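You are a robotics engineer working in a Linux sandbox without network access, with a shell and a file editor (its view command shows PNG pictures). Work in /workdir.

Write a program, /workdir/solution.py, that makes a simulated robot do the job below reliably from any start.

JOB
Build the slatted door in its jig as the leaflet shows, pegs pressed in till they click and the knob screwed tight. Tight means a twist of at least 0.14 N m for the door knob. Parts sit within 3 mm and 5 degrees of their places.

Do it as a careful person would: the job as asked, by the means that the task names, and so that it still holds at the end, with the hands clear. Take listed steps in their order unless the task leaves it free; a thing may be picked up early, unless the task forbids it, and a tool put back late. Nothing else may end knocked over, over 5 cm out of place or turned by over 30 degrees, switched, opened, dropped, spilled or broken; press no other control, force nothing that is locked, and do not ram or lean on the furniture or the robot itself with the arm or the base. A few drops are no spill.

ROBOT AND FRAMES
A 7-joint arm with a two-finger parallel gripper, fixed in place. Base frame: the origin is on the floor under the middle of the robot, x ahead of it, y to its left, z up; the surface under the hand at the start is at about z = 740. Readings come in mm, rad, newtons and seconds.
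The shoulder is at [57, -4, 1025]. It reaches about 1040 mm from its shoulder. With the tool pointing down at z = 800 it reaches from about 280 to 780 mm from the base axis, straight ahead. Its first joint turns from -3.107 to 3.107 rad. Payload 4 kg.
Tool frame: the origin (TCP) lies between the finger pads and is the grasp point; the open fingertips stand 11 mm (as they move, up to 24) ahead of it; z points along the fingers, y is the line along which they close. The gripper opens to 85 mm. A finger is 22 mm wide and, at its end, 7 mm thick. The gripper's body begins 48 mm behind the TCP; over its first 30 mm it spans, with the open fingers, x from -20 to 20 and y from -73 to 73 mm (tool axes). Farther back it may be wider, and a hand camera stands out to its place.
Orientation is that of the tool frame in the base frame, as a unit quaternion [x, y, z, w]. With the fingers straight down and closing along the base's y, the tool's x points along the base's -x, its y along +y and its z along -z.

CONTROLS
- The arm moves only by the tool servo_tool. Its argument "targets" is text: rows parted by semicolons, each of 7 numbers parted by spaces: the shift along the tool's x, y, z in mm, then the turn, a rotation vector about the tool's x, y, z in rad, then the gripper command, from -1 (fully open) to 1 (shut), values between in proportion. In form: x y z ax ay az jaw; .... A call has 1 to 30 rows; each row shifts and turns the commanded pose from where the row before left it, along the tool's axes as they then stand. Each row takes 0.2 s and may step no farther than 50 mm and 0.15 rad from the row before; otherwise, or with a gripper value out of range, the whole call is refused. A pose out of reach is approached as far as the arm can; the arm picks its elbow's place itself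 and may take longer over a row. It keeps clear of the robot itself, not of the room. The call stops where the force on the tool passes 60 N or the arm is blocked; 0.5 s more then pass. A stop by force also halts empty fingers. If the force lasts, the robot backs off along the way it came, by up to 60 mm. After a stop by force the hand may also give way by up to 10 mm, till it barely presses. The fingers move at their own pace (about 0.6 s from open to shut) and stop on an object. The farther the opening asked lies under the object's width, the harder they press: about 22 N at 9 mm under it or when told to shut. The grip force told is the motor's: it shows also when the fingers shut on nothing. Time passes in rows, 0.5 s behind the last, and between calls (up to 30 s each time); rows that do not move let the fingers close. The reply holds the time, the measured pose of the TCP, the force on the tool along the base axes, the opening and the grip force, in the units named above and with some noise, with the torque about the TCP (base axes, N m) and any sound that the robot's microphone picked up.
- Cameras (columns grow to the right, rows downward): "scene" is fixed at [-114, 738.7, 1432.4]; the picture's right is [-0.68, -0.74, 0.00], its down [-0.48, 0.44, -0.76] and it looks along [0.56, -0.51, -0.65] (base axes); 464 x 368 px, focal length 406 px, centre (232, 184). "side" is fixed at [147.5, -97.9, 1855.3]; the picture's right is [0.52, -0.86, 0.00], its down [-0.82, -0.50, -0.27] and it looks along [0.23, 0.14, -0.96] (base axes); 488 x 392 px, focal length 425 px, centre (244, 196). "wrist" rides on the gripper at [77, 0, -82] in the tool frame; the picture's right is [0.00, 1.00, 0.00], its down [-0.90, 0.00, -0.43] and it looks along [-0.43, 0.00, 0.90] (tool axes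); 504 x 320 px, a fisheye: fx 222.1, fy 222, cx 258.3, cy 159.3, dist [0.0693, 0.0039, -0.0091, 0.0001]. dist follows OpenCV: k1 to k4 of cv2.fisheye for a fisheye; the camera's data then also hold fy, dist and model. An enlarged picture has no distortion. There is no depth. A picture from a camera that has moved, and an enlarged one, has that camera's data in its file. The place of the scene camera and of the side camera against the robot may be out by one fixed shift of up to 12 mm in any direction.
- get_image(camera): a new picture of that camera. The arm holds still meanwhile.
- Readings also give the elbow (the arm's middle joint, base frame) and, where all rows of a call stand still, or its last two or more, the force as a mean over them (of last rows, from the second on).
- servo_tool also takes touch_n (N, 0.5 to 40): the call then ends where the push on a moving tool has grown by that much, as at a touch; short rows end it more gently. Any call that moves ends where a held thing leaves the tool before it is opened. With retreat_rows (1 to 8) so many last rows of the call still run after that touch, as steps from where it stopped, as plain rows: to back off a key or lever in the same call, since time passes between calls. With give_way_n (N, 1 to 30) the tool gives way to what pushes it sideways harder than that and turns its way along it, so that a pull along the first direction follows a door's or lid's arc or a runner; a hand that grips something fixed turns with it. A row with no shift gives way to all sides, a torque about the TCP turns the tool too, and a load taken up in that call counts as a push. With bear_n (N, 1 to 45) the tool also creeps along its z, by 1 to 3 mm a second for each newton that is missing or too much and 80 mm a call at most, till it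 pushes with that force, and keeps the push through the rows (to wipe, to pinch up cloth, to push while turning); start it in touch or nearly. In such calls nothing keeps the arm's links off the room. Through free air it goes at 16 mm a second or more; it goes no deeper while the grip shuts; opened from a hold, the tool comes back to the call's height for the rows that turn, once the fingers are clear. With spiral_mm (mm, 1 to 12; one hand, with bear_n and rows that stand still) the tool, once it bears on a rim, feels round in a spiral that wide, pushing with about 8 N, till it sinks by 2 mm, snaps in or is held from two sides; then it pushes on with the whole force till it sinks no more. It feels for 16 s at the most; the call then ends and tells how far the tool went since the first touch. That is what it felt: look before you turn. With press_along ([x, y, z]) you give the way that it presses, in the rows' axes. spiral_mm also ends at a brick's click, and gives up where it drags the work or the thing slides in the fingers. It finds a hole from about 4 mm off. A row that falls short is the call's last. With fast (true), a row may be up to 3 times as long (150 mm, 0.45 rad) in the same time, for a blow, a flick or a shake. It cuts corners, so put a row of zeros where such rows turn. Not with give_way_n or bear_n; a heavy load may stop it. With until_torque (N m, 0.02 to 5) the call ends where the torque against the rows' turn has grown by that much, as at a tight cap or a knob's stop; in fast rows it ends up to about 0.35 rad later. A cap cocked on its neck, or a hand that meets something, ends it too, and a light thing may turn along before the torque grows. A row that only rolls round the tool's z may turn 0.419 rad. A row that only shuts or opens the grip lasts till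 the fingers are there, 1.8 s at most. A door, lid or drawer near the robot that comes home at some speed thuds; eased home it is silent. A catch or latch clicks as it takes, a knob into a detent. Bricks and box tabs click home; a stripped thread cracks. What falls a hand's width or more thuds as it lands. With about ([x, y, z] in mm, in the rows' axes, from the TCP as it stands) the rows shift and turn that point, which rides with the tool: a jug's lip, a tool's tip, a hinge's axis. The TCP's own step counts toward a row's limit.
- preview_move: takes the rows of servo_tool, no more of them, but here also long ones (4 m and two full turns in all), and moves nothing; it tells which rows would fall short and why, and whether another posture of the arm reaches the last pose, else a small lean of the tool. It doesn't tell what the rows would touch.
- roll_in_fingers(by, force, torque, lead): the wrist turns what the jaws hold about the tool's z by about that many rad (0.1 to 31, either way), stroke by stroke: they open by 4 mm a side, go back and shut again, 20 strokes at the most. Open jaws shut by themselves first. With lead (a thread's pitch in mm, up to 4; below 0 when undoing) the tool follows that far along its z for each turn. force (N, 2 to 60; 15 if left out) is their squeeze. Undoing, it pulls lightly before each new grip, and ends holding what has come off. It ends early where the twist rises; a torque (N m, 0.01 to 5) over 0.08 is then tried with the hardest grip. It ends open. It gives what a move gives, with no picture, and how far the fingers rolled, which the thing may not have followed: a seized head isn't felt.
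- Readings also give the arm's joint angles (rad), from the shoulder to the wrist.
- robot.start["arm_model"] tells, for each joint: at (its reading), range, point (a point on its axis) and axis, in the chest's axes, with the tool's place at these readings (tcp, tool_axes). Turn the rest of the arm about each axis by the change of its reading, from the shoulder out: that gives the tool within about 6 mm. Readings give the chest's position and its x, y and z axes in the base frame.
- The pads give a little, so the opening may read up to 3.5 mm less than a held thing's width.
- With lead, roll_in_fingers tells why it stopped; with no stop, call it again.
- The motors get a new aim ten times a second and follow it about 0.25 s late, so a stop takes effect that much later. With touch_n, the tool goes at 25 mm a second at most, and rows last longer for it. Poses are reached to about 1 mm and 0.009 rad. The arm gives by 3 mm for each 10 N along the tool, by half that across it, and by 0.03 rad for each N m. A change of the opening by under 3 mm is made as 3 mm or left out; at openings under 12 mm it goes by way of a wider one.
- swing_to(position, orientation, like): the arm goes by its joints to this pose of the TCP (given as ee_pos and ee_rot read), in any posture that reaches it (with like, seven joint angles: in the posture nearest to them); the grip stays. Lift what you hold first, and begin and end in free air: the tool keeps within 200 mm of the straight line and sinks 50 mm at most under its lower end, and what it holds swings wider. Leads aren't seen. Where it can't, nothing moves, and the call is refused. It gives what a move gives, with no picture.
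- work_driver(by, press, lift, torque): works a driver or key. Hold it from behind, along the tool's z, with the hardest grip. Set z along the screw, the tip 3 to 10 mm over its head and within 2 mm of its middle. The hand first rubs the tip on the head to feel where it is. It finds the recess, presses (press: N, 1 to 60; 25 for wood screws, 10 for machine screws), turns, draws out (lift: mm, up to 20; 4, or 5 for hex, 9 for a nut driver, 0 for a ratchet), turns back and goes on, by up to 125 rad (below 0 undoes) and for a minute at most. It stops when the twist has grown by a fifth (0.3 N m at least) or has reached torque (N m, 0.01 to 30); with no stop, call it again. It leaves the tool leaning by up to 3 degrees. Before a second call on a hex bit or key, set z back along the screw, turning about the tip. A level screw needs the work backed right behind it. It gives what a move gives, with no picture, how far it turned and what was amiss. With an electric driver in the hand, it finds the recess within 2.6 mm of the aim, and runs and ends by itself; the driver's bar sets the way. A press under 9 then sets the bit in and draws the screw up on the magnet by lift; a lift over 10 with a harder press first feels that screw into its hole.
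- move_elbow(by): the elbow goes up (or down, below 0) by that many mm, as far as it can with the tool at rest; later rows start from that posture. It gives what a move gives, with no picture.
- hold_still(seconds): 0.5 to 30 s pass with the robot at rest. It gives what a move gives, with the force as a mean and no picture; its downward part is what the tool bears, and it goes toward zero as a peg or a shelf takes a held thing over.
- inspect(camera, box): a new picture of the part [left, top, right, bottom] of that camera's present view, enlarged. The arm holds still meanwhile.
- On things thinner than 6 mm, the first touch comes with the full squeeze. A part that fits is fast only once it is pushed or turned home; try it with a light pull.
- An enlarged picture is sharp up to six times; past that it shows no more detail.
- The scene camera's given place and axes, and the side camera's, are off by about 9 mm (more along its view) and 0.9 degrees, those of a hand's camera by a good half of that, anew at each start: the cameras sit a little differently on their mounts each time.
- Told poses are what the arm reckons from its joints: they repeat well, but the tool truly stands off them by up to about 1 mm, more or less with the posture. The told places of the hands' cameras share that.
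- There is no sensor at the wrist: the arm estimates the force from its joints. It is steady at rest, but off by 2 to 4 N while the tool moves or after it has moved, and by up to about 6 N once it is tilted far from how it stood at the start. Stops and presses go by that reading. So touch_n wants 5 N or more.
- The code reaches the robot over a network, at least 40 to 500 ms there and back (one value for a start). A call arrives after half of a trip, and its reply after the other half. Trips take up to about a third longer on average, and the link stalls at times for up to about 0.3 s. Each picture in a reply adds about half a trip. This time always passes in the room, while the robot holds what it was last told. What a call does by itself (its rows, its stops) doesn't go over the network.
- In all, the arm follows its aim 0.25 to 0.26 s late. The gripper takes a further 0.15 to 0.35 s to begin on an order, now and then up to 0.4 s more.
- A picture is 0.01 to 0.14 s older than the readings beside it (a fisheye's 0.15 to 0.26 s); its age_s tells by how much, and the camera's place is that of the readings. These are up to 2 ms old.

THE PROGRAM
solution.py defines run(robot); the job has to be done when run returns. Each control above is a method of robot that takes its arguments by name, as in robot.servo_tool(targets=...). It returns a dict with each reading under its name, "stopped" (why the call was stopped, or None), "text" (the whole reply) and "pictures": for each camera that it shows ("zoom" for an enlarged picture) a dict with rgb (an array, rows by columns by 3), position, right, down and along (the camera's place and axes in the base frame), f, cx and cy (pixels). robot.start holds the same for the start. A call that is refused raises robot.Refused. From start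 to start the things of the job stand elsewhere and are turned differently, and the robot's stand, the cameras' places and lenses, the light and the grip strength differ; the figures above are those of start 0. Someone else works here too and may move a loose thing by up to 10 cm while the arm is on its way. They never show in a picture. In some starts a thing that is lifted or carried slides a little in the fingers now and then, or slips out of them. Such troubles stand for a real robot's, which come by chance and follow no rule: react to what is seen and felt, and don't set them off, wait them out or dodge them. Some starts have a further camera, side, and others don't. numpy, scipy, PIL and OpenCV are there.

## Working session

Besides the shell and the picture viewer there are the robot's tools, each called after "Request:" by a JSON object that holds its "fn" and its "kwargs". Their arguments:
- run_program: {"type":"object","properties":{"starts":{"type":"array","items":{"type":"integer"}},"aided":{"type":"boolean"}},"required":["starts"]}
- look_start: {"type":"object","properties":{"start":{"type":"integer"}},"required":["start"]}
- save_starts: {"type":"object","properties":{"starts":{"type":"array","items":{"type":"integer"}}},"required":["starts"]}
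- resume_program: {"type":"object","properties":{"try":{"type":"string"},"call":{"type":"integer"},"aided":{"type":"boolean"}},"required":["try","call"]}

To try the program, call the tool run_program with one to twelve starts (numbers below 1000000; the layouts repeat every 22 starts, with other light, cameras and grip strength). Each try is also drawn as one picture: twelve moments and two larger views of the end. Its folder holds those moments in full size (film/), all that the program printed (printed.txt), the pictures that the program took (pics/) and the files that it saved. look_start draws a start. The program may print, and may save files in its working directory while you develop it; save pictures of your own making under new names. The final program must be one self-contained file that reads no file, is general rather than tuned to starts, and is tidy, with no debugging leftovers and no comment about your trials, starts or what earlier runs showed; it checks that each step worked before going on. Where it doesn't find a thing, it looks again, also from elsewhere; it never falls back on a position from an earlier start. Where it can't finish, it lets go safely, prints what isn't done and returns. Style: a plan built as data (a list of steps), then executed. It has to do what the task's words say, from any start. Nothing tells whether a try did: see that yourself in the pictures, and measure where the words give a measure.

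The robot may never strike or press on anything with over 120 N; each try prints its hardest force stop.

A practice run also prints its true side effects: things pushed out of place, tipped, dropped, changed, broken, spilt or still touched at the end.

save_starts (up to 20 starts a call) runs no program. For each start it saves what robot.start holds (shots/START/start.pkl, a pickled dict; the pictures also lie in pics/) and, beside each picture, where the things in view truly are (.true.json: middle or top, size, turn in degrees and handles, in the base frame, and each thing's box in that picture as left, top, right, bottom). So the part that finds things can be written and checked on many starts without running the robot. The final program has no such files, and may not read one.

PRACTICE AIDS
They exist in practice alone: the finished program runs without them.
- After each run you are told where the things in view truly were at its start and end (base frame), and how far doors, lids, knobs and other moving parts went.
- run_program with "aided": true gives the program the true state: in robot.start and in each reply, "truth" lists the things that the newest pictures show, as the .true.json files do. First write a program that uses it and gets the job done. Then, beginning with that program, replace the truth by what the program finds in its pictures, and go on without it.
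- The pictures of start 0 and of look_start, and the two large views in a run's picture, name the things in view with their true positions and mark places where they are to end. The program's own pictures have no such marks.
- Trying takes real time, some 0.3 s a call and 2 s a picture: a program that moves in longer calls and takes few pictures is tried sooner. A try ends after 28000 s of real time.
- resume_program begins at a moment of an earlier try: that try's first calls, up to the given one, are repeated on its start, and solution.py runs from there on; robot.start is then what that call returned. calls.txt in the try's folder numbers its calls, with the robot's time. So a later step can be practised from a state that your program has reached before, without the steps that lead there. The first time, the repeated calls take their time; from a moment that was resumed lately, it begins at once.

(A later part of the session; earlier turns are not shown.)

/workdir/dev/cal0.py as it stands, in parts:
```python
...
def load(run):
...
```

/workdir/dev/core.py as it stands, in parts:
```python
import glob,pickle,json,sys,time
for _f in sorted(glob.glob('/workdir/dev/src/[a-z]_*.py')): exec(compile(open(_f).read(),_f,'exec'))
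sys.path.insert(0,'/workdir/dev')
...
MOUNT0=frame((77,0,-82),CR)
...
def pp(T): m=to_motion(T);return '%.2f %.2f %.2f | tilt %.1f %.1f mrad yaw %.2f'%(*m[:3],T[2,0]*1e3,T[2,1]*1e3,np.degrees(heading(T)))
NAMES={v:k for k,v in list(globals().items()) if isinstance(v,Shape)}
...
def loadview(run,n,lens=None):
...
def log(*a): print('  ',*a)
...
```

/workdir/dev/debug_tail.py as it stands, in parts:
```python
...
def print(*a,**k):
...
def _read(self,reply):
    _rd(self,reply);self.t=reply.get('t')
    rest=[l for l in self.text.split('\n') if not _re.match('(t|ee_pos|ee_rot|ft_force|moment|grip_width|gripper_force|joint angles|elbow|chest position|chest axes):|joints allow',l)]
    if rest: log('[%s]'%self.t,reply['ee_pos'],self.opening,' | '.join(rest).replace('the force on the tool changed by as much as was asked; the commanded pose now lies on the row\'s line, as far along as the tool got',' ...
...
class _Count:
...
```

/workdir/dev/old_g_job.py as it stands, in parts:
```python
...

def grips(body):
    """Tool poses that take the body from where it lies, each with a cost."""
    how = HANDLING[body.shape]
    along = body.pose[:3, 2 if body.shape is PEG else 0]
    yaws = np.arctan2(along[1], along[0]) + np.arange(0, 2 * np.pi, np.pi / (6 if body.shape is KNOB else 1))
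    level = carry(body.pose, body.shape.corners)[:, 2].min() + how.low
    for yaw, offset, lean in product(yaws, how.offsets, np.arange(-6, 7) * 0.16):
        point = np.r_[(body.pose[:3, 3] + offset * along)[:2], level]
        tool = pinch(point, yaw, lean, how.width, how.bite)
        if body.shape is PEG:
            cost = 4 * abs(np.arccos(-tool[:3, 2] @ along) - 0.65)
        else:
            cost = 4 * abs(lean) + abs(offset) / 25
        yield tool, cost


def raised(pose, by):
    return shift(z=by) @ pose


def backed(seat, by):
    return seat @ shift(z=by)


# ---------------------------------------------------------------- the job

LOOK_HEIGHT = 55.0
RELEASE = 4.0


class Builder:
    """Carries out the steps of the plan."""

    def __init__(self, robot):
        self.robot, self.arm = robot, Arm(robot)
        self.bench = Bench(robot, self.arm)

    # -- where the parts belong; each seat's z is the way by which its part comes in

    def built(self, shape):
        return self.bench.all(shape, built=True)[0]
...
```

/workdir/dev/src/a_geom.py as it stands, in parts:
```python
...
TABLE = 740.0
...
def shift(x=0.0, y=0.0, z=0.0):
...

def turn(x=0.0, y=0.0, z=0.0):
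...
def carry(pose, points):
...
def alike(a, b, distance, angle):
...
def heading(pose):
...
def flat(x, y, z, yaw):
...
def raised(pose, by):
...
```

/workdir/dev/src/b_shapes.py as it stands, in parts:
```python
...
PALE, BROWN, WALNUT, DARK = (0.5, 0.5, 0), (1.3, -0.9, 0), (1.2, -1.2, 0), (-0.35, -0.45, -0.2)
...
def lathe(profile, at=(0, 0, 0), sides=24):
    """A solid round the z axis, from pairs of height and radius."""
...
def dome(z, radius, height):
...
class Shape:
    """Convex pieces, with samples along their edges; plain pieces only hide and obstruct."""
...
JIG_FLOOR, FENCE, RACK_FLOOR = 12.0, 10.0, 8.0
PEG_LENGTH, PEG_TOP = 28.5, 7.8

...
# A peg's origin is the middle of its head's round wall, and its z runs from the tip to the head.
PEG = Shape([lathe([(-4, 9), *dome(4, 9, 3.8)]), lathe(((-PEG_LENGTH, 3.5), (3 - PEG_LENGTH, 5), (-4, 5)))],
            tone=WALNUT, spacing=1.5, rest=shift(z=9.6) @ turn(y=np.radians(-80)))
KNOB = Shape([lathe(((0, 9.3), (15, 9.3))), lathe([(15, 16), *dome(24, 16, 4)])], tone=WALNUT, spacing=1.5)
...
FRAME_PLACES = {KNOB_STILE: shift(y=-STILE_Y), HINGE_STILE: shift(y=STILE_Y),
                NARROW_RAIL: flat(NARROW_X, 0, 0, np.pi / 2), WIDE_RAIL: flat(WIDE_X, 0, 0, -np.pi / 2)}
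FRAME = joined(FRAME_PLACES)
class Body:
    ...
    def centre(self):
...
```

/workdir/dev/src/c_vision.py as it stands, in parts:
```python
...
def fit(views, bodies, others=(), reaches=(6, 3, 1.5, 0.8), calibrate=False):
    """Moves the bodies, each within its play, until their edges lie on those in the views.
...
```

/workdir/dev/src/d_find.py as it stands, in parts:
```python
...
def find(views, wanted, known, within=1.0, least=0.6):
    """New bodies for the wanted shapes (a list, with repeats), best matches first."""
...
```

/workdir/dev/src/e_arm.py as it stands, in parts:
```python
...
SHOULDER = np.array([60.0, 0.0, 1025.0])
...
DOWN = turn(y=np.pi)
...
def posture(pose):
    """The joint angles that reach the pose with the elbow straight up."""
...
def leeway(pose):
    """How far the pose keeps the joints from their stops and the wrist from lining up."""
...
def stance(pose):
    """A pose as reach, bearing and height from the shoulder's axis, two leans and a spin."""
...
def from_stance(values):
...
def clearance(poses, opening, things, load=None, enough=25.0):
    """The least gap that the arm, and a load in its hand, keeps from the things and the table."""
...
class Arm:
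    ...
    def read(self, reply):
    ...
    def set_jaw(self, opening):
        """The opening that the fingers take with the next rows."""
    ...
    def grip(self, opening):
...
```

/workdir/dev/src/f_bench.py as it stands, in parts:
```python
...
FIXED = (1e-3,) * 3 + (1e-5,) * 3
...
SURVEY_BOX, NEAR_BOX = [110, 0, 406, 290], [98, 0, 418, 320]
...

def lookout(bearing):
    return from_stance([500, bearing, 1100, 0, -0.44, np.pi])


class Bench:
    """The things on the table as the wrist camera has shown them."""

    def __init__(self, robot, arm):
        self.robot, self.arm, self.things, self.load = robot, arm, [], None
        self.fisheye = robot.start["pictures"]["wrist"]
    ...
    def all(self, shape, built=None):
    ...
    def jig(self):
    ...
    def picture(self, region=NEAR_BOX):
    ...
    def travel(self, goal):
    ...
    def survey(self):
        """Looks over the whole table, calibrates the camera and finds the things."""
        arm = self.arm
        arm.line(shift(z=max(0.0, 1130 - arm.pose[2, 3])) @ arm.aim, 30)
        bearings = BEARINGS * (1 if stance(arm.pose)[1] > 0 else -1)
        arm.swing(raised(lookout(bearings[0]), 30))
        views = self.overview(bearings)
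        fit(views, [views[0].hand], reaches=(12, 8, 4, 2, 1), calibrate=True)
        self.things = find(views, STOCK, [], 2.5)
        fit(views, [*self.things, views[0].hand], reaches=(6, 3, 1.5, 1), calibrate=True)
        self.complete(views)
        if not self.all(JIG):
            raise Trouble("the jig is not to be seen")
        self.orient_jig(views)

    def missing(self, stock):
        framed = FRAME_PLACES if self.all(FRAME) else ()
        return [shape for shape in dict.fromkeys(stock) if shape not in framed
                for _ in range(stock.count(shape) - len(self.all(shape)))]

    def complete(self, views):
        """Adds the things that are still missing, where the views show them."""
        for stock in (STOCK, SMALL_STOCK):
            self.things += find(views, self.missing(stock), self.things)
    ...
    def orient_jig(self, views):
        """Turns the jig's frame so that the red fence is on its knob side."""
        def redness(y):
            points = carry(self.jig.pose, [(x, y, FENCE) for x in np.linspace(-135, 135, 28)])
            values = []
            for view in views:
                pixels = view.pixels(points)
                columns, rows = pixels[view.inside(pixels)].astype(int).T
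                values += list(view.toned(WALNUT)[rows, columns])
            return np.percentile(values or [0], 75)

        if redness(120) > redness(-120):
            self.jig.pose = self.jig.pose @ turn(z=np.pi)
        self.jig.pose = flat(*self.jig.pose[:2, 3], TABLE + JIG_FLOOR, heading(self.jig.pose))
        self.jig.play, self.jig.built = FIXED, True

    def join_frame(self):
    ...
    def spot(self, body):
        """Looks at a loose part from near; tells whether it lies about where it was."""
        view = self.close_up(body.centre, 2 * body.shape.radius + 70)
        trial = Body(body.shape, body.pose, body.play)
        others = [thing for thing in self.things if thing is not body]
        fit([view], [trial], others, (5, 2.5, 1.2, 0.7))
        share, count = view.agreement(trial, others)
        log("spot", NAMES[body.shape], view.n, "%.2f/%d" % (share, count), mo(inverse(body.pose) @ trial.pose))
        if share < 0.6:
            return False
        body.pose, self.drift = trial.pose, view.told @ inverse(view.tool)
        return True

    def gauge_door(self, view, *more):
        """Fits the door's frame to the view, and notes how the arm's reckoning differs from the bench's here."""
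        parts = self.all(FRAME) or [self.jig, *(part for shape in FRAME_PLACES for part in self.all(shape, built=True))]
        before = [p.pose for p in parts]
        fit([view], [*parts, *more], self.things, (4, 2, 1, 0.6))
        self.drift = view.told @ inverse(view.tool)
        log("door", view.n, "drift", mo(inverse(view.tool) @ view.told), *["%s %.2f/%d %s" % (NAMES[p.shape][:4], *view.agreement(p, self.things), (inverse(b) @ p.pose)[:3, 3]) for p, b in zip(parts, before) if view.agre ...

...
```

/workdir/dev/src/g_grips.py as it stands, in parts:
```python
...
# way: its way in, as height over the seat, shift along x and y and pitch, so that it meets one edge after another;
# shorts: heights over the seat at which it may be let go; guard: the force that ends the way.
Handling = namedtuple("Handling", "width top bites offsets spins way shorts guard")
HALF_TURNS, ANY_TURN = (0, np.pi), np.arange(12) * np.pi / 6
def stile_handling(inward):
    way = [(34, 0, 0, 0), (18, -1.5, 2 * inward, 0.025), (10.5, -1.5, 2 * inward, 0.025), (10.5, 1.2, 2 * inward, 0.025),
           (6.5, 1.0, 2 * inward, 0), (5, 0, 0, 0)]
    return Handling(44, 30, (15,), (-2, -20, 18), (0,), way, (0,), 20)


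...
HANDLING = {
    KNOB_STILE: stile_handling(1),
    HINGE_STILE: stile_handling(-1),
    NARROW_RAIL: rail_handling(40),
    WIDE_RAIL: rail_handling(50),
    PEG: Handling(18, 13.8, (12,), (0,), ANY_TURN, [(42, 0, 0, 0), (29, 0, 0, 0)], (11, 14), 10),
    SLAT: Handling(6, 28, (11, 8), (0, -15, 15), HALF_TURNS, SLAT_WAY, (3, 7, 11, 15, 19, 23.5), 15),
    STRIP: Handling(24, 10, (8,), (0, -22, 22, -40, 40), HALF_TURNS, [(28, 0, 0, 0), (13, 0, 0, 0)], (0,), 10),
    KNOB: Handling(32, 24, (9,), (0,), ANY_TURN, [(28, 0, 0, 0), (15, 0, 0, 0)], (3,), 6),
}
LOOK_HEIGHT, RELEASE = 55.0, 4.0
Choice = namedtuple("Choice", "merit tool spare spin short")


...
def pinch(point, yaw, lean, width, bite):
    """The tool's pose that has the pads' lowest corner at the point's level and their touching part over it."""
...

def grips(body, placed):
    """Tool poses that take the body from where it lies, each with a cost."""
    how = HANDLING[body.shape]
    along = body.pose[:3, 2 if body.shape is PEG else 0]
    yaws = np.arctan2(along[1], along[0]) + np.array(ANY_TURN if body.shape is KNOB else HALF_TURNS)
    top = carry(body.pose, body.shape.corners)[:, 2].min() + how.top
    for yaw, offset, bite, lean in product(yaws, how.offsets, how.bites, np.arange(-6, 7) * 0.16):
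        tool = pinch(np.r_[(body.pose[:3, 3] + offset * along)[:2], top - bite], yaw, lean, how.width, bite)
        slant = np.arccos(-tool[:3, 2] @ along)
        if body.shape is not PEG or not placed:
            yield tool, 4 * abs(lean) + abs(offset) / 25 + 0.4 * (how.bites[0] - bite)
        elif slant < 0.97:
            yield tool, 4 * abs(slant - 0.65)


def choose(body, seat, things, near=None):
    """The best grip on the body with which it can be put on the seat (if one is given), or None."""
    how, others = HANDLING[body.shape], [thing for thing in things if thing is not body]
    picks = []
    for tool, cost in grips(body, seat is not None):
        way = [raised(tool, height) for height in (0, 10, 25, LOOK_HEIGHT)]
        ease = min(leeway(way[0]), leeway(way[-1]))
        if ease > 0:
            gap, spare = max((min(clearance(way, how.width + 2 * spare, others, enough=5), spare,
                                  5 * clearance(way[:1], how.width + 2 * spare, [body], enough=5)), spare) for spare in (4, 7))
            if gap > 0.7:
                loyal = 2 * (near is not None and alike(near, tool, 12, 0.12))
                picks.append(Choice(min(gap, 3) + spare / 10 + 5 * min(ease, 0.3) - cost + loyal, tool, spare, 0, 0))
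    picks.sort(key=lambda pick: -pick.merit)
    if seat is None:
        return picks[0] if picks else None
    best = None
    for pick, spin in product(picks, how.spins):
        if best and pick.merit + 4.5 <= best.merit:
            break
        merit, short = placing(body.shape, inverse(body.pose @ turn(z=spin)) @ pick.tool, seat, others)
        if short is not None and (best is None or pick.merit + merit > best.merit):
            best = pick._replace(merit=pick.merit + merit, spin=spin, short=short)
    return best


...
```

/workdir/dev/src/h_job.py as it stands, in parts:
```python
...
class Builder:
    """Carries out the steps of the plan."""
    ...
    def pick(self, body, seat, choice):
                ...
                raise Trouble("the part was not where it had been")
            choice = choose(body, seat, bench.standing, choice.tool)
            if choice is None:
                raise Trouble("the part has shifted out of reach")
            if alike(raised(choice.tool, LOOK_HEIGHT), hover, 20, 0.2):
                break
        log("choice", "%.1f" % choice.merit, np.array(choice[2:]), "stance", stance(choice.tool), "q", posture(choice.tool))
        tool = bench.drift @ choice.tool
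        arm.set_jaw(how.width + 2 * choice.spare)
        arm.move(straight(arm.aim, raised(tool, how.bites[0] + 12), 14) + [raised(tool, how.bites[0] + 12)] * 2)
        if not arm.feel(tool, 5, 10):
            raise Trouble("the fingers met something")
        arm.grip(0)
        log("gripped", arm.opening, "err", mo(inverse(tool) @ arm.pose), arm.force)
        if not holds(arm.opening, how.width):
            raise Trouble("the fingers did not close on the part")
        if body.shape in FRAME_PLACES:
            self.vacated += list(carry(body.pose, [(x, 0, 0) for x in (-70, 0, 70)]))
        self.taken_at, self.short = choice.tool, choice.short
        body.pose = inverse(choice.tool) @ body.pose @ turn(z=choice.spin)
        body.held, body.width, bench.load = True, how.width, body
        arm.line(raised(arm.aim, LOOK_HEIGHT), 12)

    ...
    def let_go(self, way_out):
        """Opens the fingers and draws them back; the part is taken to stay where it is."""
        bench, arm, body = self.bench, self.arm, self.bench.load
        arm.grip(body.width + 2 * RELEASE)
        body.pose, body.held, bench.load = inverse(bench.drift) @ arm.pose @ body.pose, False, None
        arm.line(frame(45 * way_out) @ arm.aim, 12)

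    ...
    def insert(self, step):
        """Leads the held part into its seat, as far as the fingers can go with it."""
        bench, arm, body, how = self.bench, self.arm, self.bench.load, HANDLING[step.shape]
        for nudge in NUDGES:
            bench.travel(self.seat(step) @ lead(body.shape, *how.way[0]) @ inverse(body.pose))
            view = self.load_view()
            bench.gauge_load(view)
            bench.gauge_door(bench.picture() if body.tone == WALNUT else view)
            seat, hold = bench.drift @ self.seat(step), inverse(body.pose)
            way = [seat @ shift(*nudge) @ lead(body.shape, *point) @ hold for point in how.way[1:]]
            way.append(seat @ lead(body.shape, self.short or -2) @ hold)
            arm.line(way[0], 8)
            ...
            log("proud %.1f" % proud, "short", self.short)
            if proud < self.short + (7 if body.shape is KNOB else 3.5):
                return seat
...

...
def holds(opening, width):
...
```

View /workdir/v/m.png

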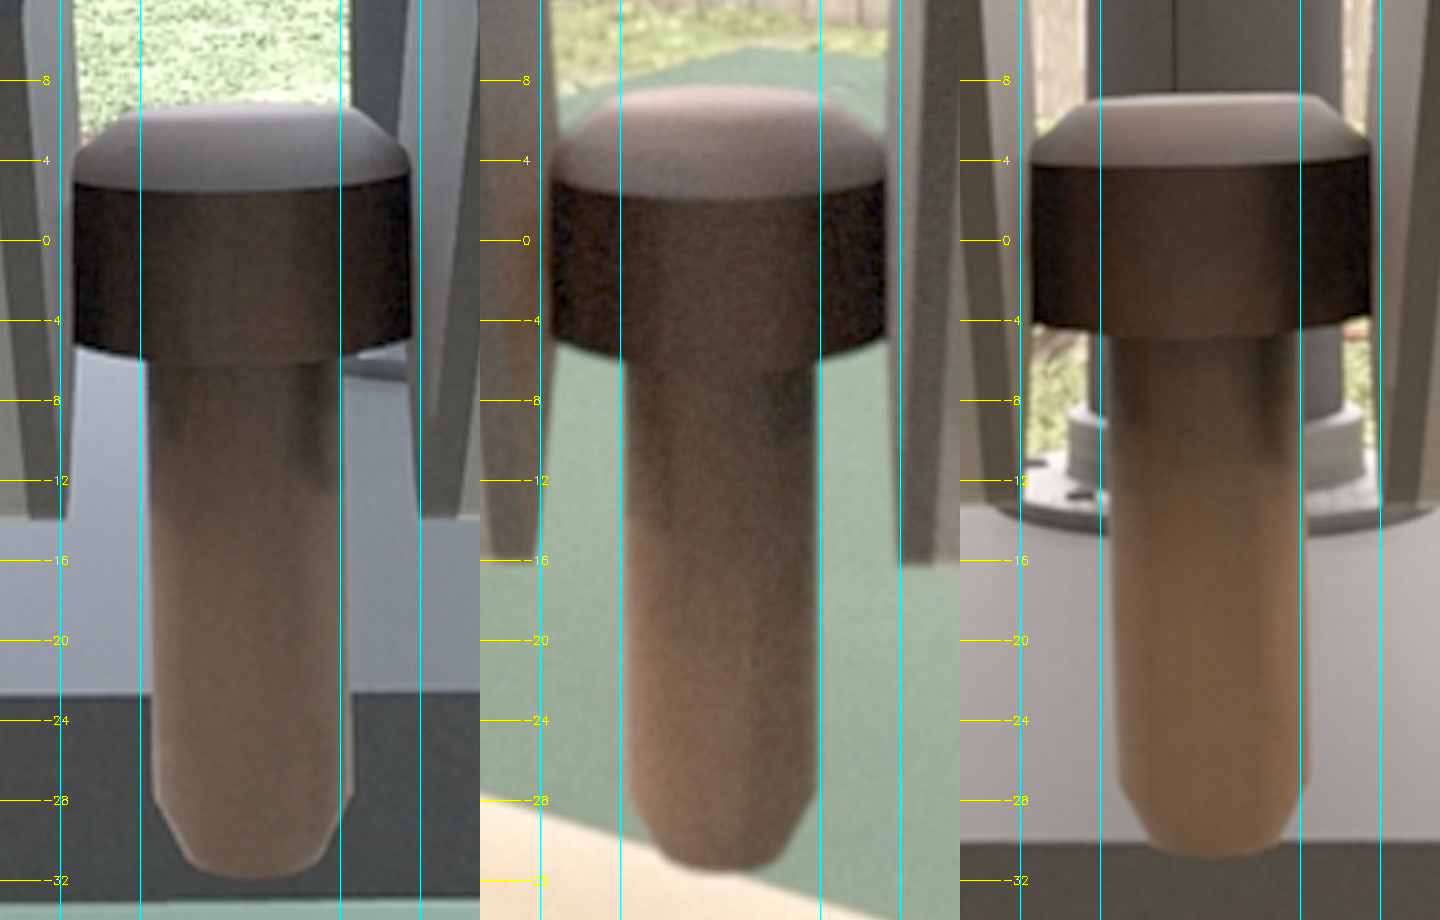

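```bash
cd /workdir; python3 - <<'E'
def sub(p,a,b,n=1):
    p='/workdir/dev/src/'+p;s=open(p).read();assert a in s,(p,a);open(p,'w').write(s.replace(a,b,n))
sub('b_shapes.py','PEG_LENGTH, PEG_TOP = 28.5, 7.8','PEG_TOP = 6.6')
sub('b_shapes.py','''PEG = Shape([lathe([(-4, 9), *dome(4, 9, 3.8)]), lathe(((-PEG_LENGTH, 3.5), (3 - PEG_LENGTH, 5), (-4, 5)))],
            tone=WALNUT, spacing=1.5, rest=shift(z=9.6) @ turn(y=np.radians(-80)))''',
'''PEG = Shape([lathe(((-4, 8.8), (4, 8.8), (PEG_TOP, 5.7))), lathe(((-29.6, 3), (-26.3, 5), (-4, 5)))],
            tone=WALNUT, spacing=1.5, rest=shift(z=9.35) @ turn(y=np.radians(-80.3)))''')
G='g_grips.py'
sub(G,'''# shorts: heights over the seat at which it may be let go; guard: the force that ends the way.
Handling = namedtuple("Handling", "width top bites offsets spins way shorts guard")''',
'''# shorts: heights over the seat at which it may be let go; caught: the height under which the seat has hold of it;
# guard: the force that ends the way.
Handling = namedtuple("Handling", "width top bites offsets spins way shorts caught guard")''')
sub(G,'way, (0,), 20)','way, (0,), 4, 20)',2)
sub(G,'Handling(18, 13.8, (12,), (0,), ANY_TURN, [(42, 0, 0, 0), (29, 0, 0, 0)], (11, 14), 10)','Handling(17.6, 13.8, (12,), (0,), ANY_TURN, [(42, 0, 0, 0), (30, 0, 0, 0)], (12, 15), 19.5, 10)')
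sub(G,'19, 23.5), 15)','19, 23.5), 27, 15)')
sub(G,'(13, 0, 0, 0)], (0,), 10)','(13, 0, 0, 0)], (0,), 6, 10)')
sub(G,'(15, 0, 0, 0)], (3,), 6)','(15, 0, 0, 0)], (3,), 10, 6)')
sub(G,'"merit tool spare spin short"','"merit tool width spare spin short"')
s=open('/workdir/dev/src/'+G).read()
i,j=s.index('def grips('),s.index('    best = None\n    for pick, spin')
s=s[:i]+'''def grips(body):
    """Ways to take the body from where it lies: their cost, the tool's pose and the width between the pads."""
    how = HANDLING[body.shape]
    along = body.pose[:3, 2 if body.shape is PEG else 0]
    yaws = np.arctan2(along[1], along[0]) + np.array(ANY_TURN if body.shape is KNOB else HALF_TURNS)
    top = carry(body.pose, body.shape.corners)[:, 2].min() + how.top
    for yaw, offset, bite, lean in product(yaws, how.offsets, how.bites, LEANS):
        tool = pinch(np.r_[(body.pose[:3, 3] + offset * along)[:2], top - bite], yaw, lean, how.width, bite)
        slant = np.arccos(-tool[:3, 2] @ along)
        if body.shape is not PEG:
            yield 4 * abs(lean) + abs(offset) / 25 + 0.4 * (how.bites[0] - bite), tool, how.width
        elif slant < 0.97:
            yield 4 * abs(slant - 0.65), tool, how.width


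def rough_grips(body):
    """Like grips, but from any side: good enough to move a small part to a better spot."""
    corners = carry(body.pose, body.shape.corners)
    middle = carry(body.pose, (0, 0, body.shape.corners[:, 2].mean() / 2))
    for yaw, offset, lean in product(heading(body.pose) + np.arange(24) * np.pi / 12, (0, -6, 6), LEANS):
        axes = turn(z=yaw)[:3, :3]
        across = (corners - middle) @ axes[:, 1]
        point = middle + axes @ (offset, (across.min() + across.max()) / 2, 0)
        tool = pinch(np.r_[point[:2], corners[:, 2].min() + 1.8], yaw, lean, np.ptp(across), 12)
        yield 2 * abs(lean) + abs(offset) / 4 + 2 * abs(np.sin(2 * (yaw - heading(body.pose)))), tool, np.ptp(across)


def choose(body, seat, things, near=None):
    """The best grip on the body with which it can be put on the seat (if one is given), or None."""
    how, others = HANDLING[body.shape], [thing for thing in things if thing is not body]
    picks = []
    options = rough_grips(body) if body.shape is PEG and seat is None else grips(body)
    for cost, tool, width in sorted(options, key=lambda option: option[0]):
        way = [raised(tool, height) for height in (0, 10, 25, LOOK_HEIGHT)]
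        ease = min(leeway(way[0]), leeway(way[-1]))
        if ease > 0 and (seat is not None or len(picks) < 30):
            gap, spare = max((min(clearance(way, width + 2 * spare, others, enough=5), spare,
                                  5 * clearance(way[:1], width + 2 * spare, [body], enough=5)), spare) for spare in (4, 7))
            if gap > 0.7:
                loyal = 2 * (near is not None and alike(near, tool, 12, 0.12))
                picks.append(Choice(min(gap, 3) + spare / 10 + 5 * min(ease, 0.3) - cost + loyal, tool, width, spare, 0, 0))
    picks.sort(key=lambda pick: -pick.merit)
    if seat is None:
        return picks[0] if picks else None
'''+s[j:]
s=s.replace('LOOK_HEIGHT, RELEASE = 55.0, 4.0\n','LOOK_HEIGHT, RELEASE = 55.0, 4.0\nLEANS = np.arange(-6, 7) * 0.16\n')
open('/workdir/dev/src/'+G,'w').write(s)
H='h_job.py'
sub(H,'arm.set_jaw(how.width + 2 * choice.spare)','arm.set_jaw(choice.width + 2 * choice.spare)')
sub(H,'''        if not holds(arm.opening, how.width):
            raise''','''        if not (holds(arm.opening, how.width) if seat is not None else arm.opening > 3):
            raise''')
sub(H,'body.held, body.width, bench.load = True, how.width, body','body.held, body.width, bench.load = True, how.width if seat is not None else arm.opening, body')
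sub(H,'''            if proud < self.short + (7 if body.shape is KNOB else 3.5):''','''            if proud < how.caught:''')
sub(H,'''        arm.grip(body.width + 2 * RELEASE)
''','''        arm.grip(body.width + 2 * RELEASE)
''')
F='f_bench.py'
sub(F,'''        self.orient_jig(views)

''','''        self.orient_jig(views)
        for spin in (-np.pi / 2, np.pi / 2)[::1 if bearings[-1] < 0 else -1]:
            self.travel(overlooking(self.jig.centre, spin))
            views.append(self.picture(SURVEY_BOX))
            views[-1].hand = views[0].hand
        fit(views, [*self.things, views[0].hand], reaches=(3, 1.5, 1), calibrate=True)
        self.jig.pose = flat(*self.jig.pose[:2, 3], TABLE + JIG_FLOOR, heading(self.jig.pose))
        self.jig.built = True

''')
sub(F,'''        self.jig.pose = flat(*self.jig.pose[:2, 3], TABLE + JIG_FLOOR, heading(self.jig.pose))
        self.jig.play, self.jig.built = FIXED, True
''','')
sub(F,'''def lookout(bearing):
    return from_stance([500, bearing, 1100, 0, -0.44, np.pi])
''','''def lookout(bearing):
    return from_stance([500, bearing, 1100, 0, -0.44, np.pi])


def overlooking(point, spin):
    """The tool's pose, spun from its usual heading, in which the camera looks straight down on the point."""
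    toward = np.arctan2(*(point - SHOULDER)[1::-1])
    return flat(*point[:2], TABLE + 250, toward + np.pi + spin) @ DOWN @ turn(y=0.44) @ shift(-34, 0, 0)
''')
sub(F,'''        if share < 0.6:
            return False
''','''        if share < 0.6:
            found = find([view], [body.shape], others)
            if not found:
                return False
            trial = found[0]
''')
sub(F,'''        parts = self.all(FRAME) or [self.jig, *(part for shape in FRAME_PLACES for part in self.all(shape, built=True))]
''','''        parts = [part for shape in (FRAME, *FRAME_PLACES) for part in self.all(shape, built=True)]
''')
sub(F,'def gauge_door(self, view, *more):','def gauge_door(self, view):')
sub(F,'fit([view], [*parts, *more], self.things, (4, 2, 1, 0.6))','fit([view], parts, self.things, (4, 2, 1, 0.6))')
E
cat >> dev/debug_tail.py <<'E'
_TN={'KNOB_STILE':'knob stile','HINGE_STILE':'hinge stile','NARROW_RAIL':'narrow','WIDE_RAIL':'wide','SLAT':'slat','STRIP':'strip','PEG':'peg','KNOB':'door knob'}
def _truth(robot,bench,body,tag):
    tr=getattr(robot,'truth',None)
    if not tr or NAMES[body.shape] not in _TN: return
    pose=bench.arm.pose@body.pose if body.held else body.pose
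    c=carry(pose,body.shape.middle)
    cand=[t for t in tr if _TN[NAMES[body.shape]] in t['name'] and 'centre' in t]
    if not cand: return log('TRUTH',tag,'unseen',[t['name'] for t in tr][:0]);
    t=min(cand,key=lambda t:np.linalg.norm(c-t['centre']))
    d=np.array(t['centre'])-c
    log('TRUTH',tag,NAMES[body.shape],'d',(d@bench.arm.pose[:3,:3] if body.held else d).round(1),'yaw',t.get('yaw'),'%.0f'%np.degrees(heading(pose)),'tilt',t.get('tilt'),'%.0f'%np.degrees(np.arccos(pose[2,2].clip(-1,1))))
def _getattr(s,k):
    if k=='truth': return s.__dict__.get('_t')
    f=getattr(s._r,k)
    def g(**kw):
        s.n+=1;r=f(**kw)
        if k=='inspect': s._t=r.get('truth')
        return r
    return g
_Count.__getattr__=_getattr
_gl=Bench.gauge_load
def _gauge_load(self,view):
    _truth(self.robot,self,self.load,'before');p=self.load.pose;_gl(self,view)
    if not alike(p,self.load.pose,1.5,.02): _truth(self.robot,self,self.load,'after')
Bench.gauge_load=_gauge_load
_mf=Builder.misfit
def _misfit(self,step,body):
    r=_mf(self,step,body);_truth(self.robot,self.bench,body,'placed');return r
Builder.misfit=_misfit
E
sed -i "s/|joints allow',l)\]/|joints allow|mean force',l)]/" dev/debug_tail.py
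cat > dev/w8.py <<'E'
exec(open('/workdir/dev/core.py').read())
for run,n in (('013_start0',34),('013_start6',51)):
    th=loadview(run,n).things
    for b in th:
        if b.shape is PEG and not b.built and b.centre[2]<760:
            t=time.time();c=choose(b,None,th);print(run,pp(b.pose),c and (c.merit,c[2:],stance(c.tool)),time.time()-t)
for sp in (-np.pi/2,np.pi/2):
    T=overlooking(np.array([433,45,752.]),sp);print((T@MOUNT0)[:3,2:].T,posture(T),leeway(T),stance(T))
E
python3 dev/w8.py; dev/build.sh dev/debug_tail.py dev/t_run.py
```

```text
013_start0 675.66 558.85 749.64 | tilt 984.8 0.0 mrad yaw -56.07 (np.float64(4.239999999999999), (np.float64(37.16066226209108), 7, 0, 0), array([823.92,   0.72, 767.45,  -0.06,  -0.48,   3.01])) 0.9452383518218994
013_start0 645.85 383.25 749.61 | tilt 984.8 -0.0 mrad yaw -85.19 (np.float64(4.069665136449503), (np.float64(21.05230862643073), 7, 0, 0), array([697.82,   0.57, 766.21,  -0.  ,   0.  ,   3.96])) 1.6735351085662842
013_start6 561.08 166.96 749.88 | tilt 984.8 -0.0 mrad yaw -38.29 (np.float64(5.199999999999999), (np.float64(37.16028801778412), 7, 0, 0), array([534.33,   0.3 , 765.21,  -0.  ,   0.  ,   3.74])) 0.49590015411376953
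[[  -0.      0.     -1.  ]
 [ 433.48   41.05 1082.51]] [ 0.53  0.34  0.    1.78  0.43  1.23 -2.17] 0.5827163072536341 [376.96   0.2  975.52  -0.44   0.04   1.49]
[[   0.     -0.     -1.  ]
 [ 432.52   48.95 1082.51]] [-0.29  0.34  0.    1.78 -0.43  1.23  2.17] 0.5827163072536345 [376.96   0.04 975.52   0.44   0.04   4.79]
1395 solution.py
```

```bash
cd /workdir; ls; ls dev dev/src; wc -l dev/src/*.py; cat dev/build.sh; cat dev/t_run.py; cat dev/debug_tail.py
```

```text
__pycache__
dev
pics
runs
shots
solution.py
start0
v
dev:
build.sh
cal0.npy
cal0.py
core.py
debug_tail.py
dims.py
lib0.py
m.py
mont.py
old_g_job.py
ortho.py
s0.pkl
src
t1.py
t2.py
t3.py
t4.py
t_land.py
t_run.py
t_survey.py
u1.py
u2.py
u3.py
u4.py
u5.py
u6.py
u7.py
u8.py
u9.py
w1.py
w2.py
w3.py
w4.py
w5.py
w6.py
w7.py
w8.py
x_base.py

dev/src:
a_geom.py
b_shapes.py
c_vision.py
d_find.py
e_arm.py
f_bench.py
g_grips.py
h_job.py
   90 dev/src/a_geom.py
  186 dev/src/b_shapes.py
  176 dev/src/c_vision.py
  106 dev/src/d_find.py
  172 dev/src/e_arm.py
  200 dev/src/f_bench.py
  121 dev/src/g_grips.py
  259 dev/src/h_job.py
 1310 total
#!/bin/sh
# build.sh [extra files appended]
cd /workdir && cat dev/src/[a-z]_*.py "$@" > solution.py && python3 -m py_compile solution.py && wc -l solution.py
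FIRST,LAST,STATE=0,99,None
def run(robot):
    cv2.setNumThreads(1)
    robot=_Count(robot)
    if STATE: b=_restore(robot,STATE)
    else:
        b=Builder(robot);b.bench.survey();log('survey',len(b.bench.things),pp(b.bench.jig.pose))
    for i,step in list(enumerate(PLAN))[FIRST:LAST]:
        _save(b,'state%02d.pkl'%i)
        log('STEP',i,step.name,'call',robot.n,'t',b.arm.t,'real %.0f'%(_tm.time()-_T0))
        try: b.carry_out(step)
        except Trouble as e: print('GAVE UP',step.name,e);break
    _save(b,'stateEND.pkl');print('END call',robot.n,'t',b.arm.t,'real %.0f'%(_tm.time()-_T0))
# ======== development only ========
import pickle as _pk, time as _tm, sys as _sys, re as _re
np.set_printoptions(precision=2, suppress=True, linewidth=220)
_T0=_tm.time()
NAMES={v:k for k,v in list(globals().items()) if isinstance(v,Shape)}
def pp(T): return '%.2f %.2f %.2f t %.1f %.1f y %.2f'%(*T[:3,3],T[2,0]*1e3,T[2,1]*1e3,np.degrees(heading(T)))
def mo(T): m=to_motion(T);return '[%.1f %.1f %.1f | %.0f %.0f %.0f]'%(*m[:3],*m[3:]*1e3)
_NP=[0]
def _things(bench): return [(NAMES[t.shape],t.pose,t.held,t.built,t.tone,t.play) for t in bench.things]
_pic=Bench.picture
def _picture(self,region=NEAR_BOX):
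    v=_pic(self,region);v.n=_NP[0];_NP[0]+=1
    _pk.dump(dict(rgb=v.rgb.astype(np.uint8),f=v.focal,c=v.centre,tool=v.told,mount=self.lens.mount,opening=self.load.width if self.load else self.arm.opening,
        things=_things(self)),open('view%03d.pkl'%v.n,'wb'))
    return v
Bench.picture=_picture
_rd=Arm.read
_LOG=open('log.txt','w')
def log(*a): print('  ',*a,file=_LOG,flush=True)
_print=print
def print(*a,**k):
    if 'file' not in k: _print(*a,file=_LOG,flush=True)
    _print(*a,**k)
def _read(self,reply):
    _rd(self,reply);self.t=reply.get('t')
    rest=[l for l in self.text.split('\n') if not _re.match('(t|ee_pos|ee_rot|ft_force|moment|grip_width|gripper_force|joint angles|elbow|chest position|chest axes):|joints allow|mean force',l)]
    if rest: log('[%s]'%self.t,reply['ee_pos'],self.opening,' | '.join(rest).replace('the force on the tool changed by as much as was asked; the commanded pose now lies on the row\'s line, as far along as the tool got','TOUCH')[:600])
Arm.read=_read
class _Count:
    def __init__(s,r): s._r=r;s.start=r.start;s.Refused=r.Refused;s.n=0
    def __getattr__(s,k):
        f=getattr(s._r,k)
        def g(**kw):
            s.n+=1;return f(**kw)
        return g
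def _save(b,name):
    _pk.dump(dict(mount=b.bench.lens.mount,told=b.bench.told_mount,fish={k:v for k,v in b.bench.fisheye.items()},jaw=b.arm.jaw,aim=b.arm.aim,things=_things(b.bench),vacated=b.vacated),open(name,'wb'))
def _restore(robot,path):
    d=_pk.load(open(path,'rb'));b=Builder.__new__(Builder);b.robot=robot;b.arm=Arm(robot);b.arm.jaw=d['jaw'];b.arm.aim=d['aim'];b.vacated=d['vacated']
    n=Bench.__new__(Bench);n.robot=robot;n.arm=b.arm;n.load=None;n.fisheye=d['fish'];n.told_mount=d['told'];n.lens=Lens(d['mount']);n.drift=np.eye(4);n.things=[]
    for nm,pose,held,built,tone,play in d['things']:
        t=Body(globals()[nm],pose,play,held);t.built=built;t.tone=tone;n.things.append(t)
    b.bench=n;return b
_TN={'KNOB_STILE':'knob stile','HINGE_STILE':'hinge stile','NARROW_RAIL':'narrow','WIDE_RAIL':'wide','SLAT':'slat','STRIP':'strip','PEG':'peg','KNOB':'door knob'}
def _truth(robot,bench,body,tag):
    tr=getattr(robot,'truth',None)
    if not tr or NAMES[body.shape] not in _TN: return
    pose=bench.arm.pose@body.pose if body.held else body.pose
    c=carry(pose,body.shape.middle)
    cand=[t for t in tr if _TN[NAMES[body.shape]] in t['name'] and 'centre' in t]
    if not cand: return log('TRUTH',tag,'unseen',[t['name'] for t in tr][:0]);
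    t=min(cand,key=lambda t:np.linalg.norm(c-t['centre']))
    d=np.array(t['centre'])-c
    log('TRUTH',tag,NAMES[body.shape],'d',(d@bench.arm.pose[:3,:3] if body.held else d).round(1),'yaw',t.get('yaw'),'%.0f'%np.degrees(heading(pose)),'tilt',t.get('tilt'),'%.0f'%np.degrees(np.arccos(pose[2,2].clip(-1,1))))
def _getattr(s,k):
    if k=='truth': return s.__dict__.get('_t')
    f=getattr(s._r,k)
    def g(**kw):
        s.n+=1;r=f(**kw)
        if k=='inspect': s._t=r.get('truth')
        return r
    return g
_Count.__getattr__=_getattr
_gl=Bench.gauge_load
def _gauge_load(self,view):
    _truth(self.robot,self,self.load,'before');p=self.load.pose;_gl(self,view)
    if not alike(p,self.load.pose,1.5,.02): _truth(self.robot,self,self.load,'after')
Bench.gauge_load=_gauge_load
_mf=Builder.misfit
def _misfit(self,step,body):
    r=_mf(self,step,body);_truth(self.robot,self.bench,body,'placed');return r
Builder.misfit=_misfit
```

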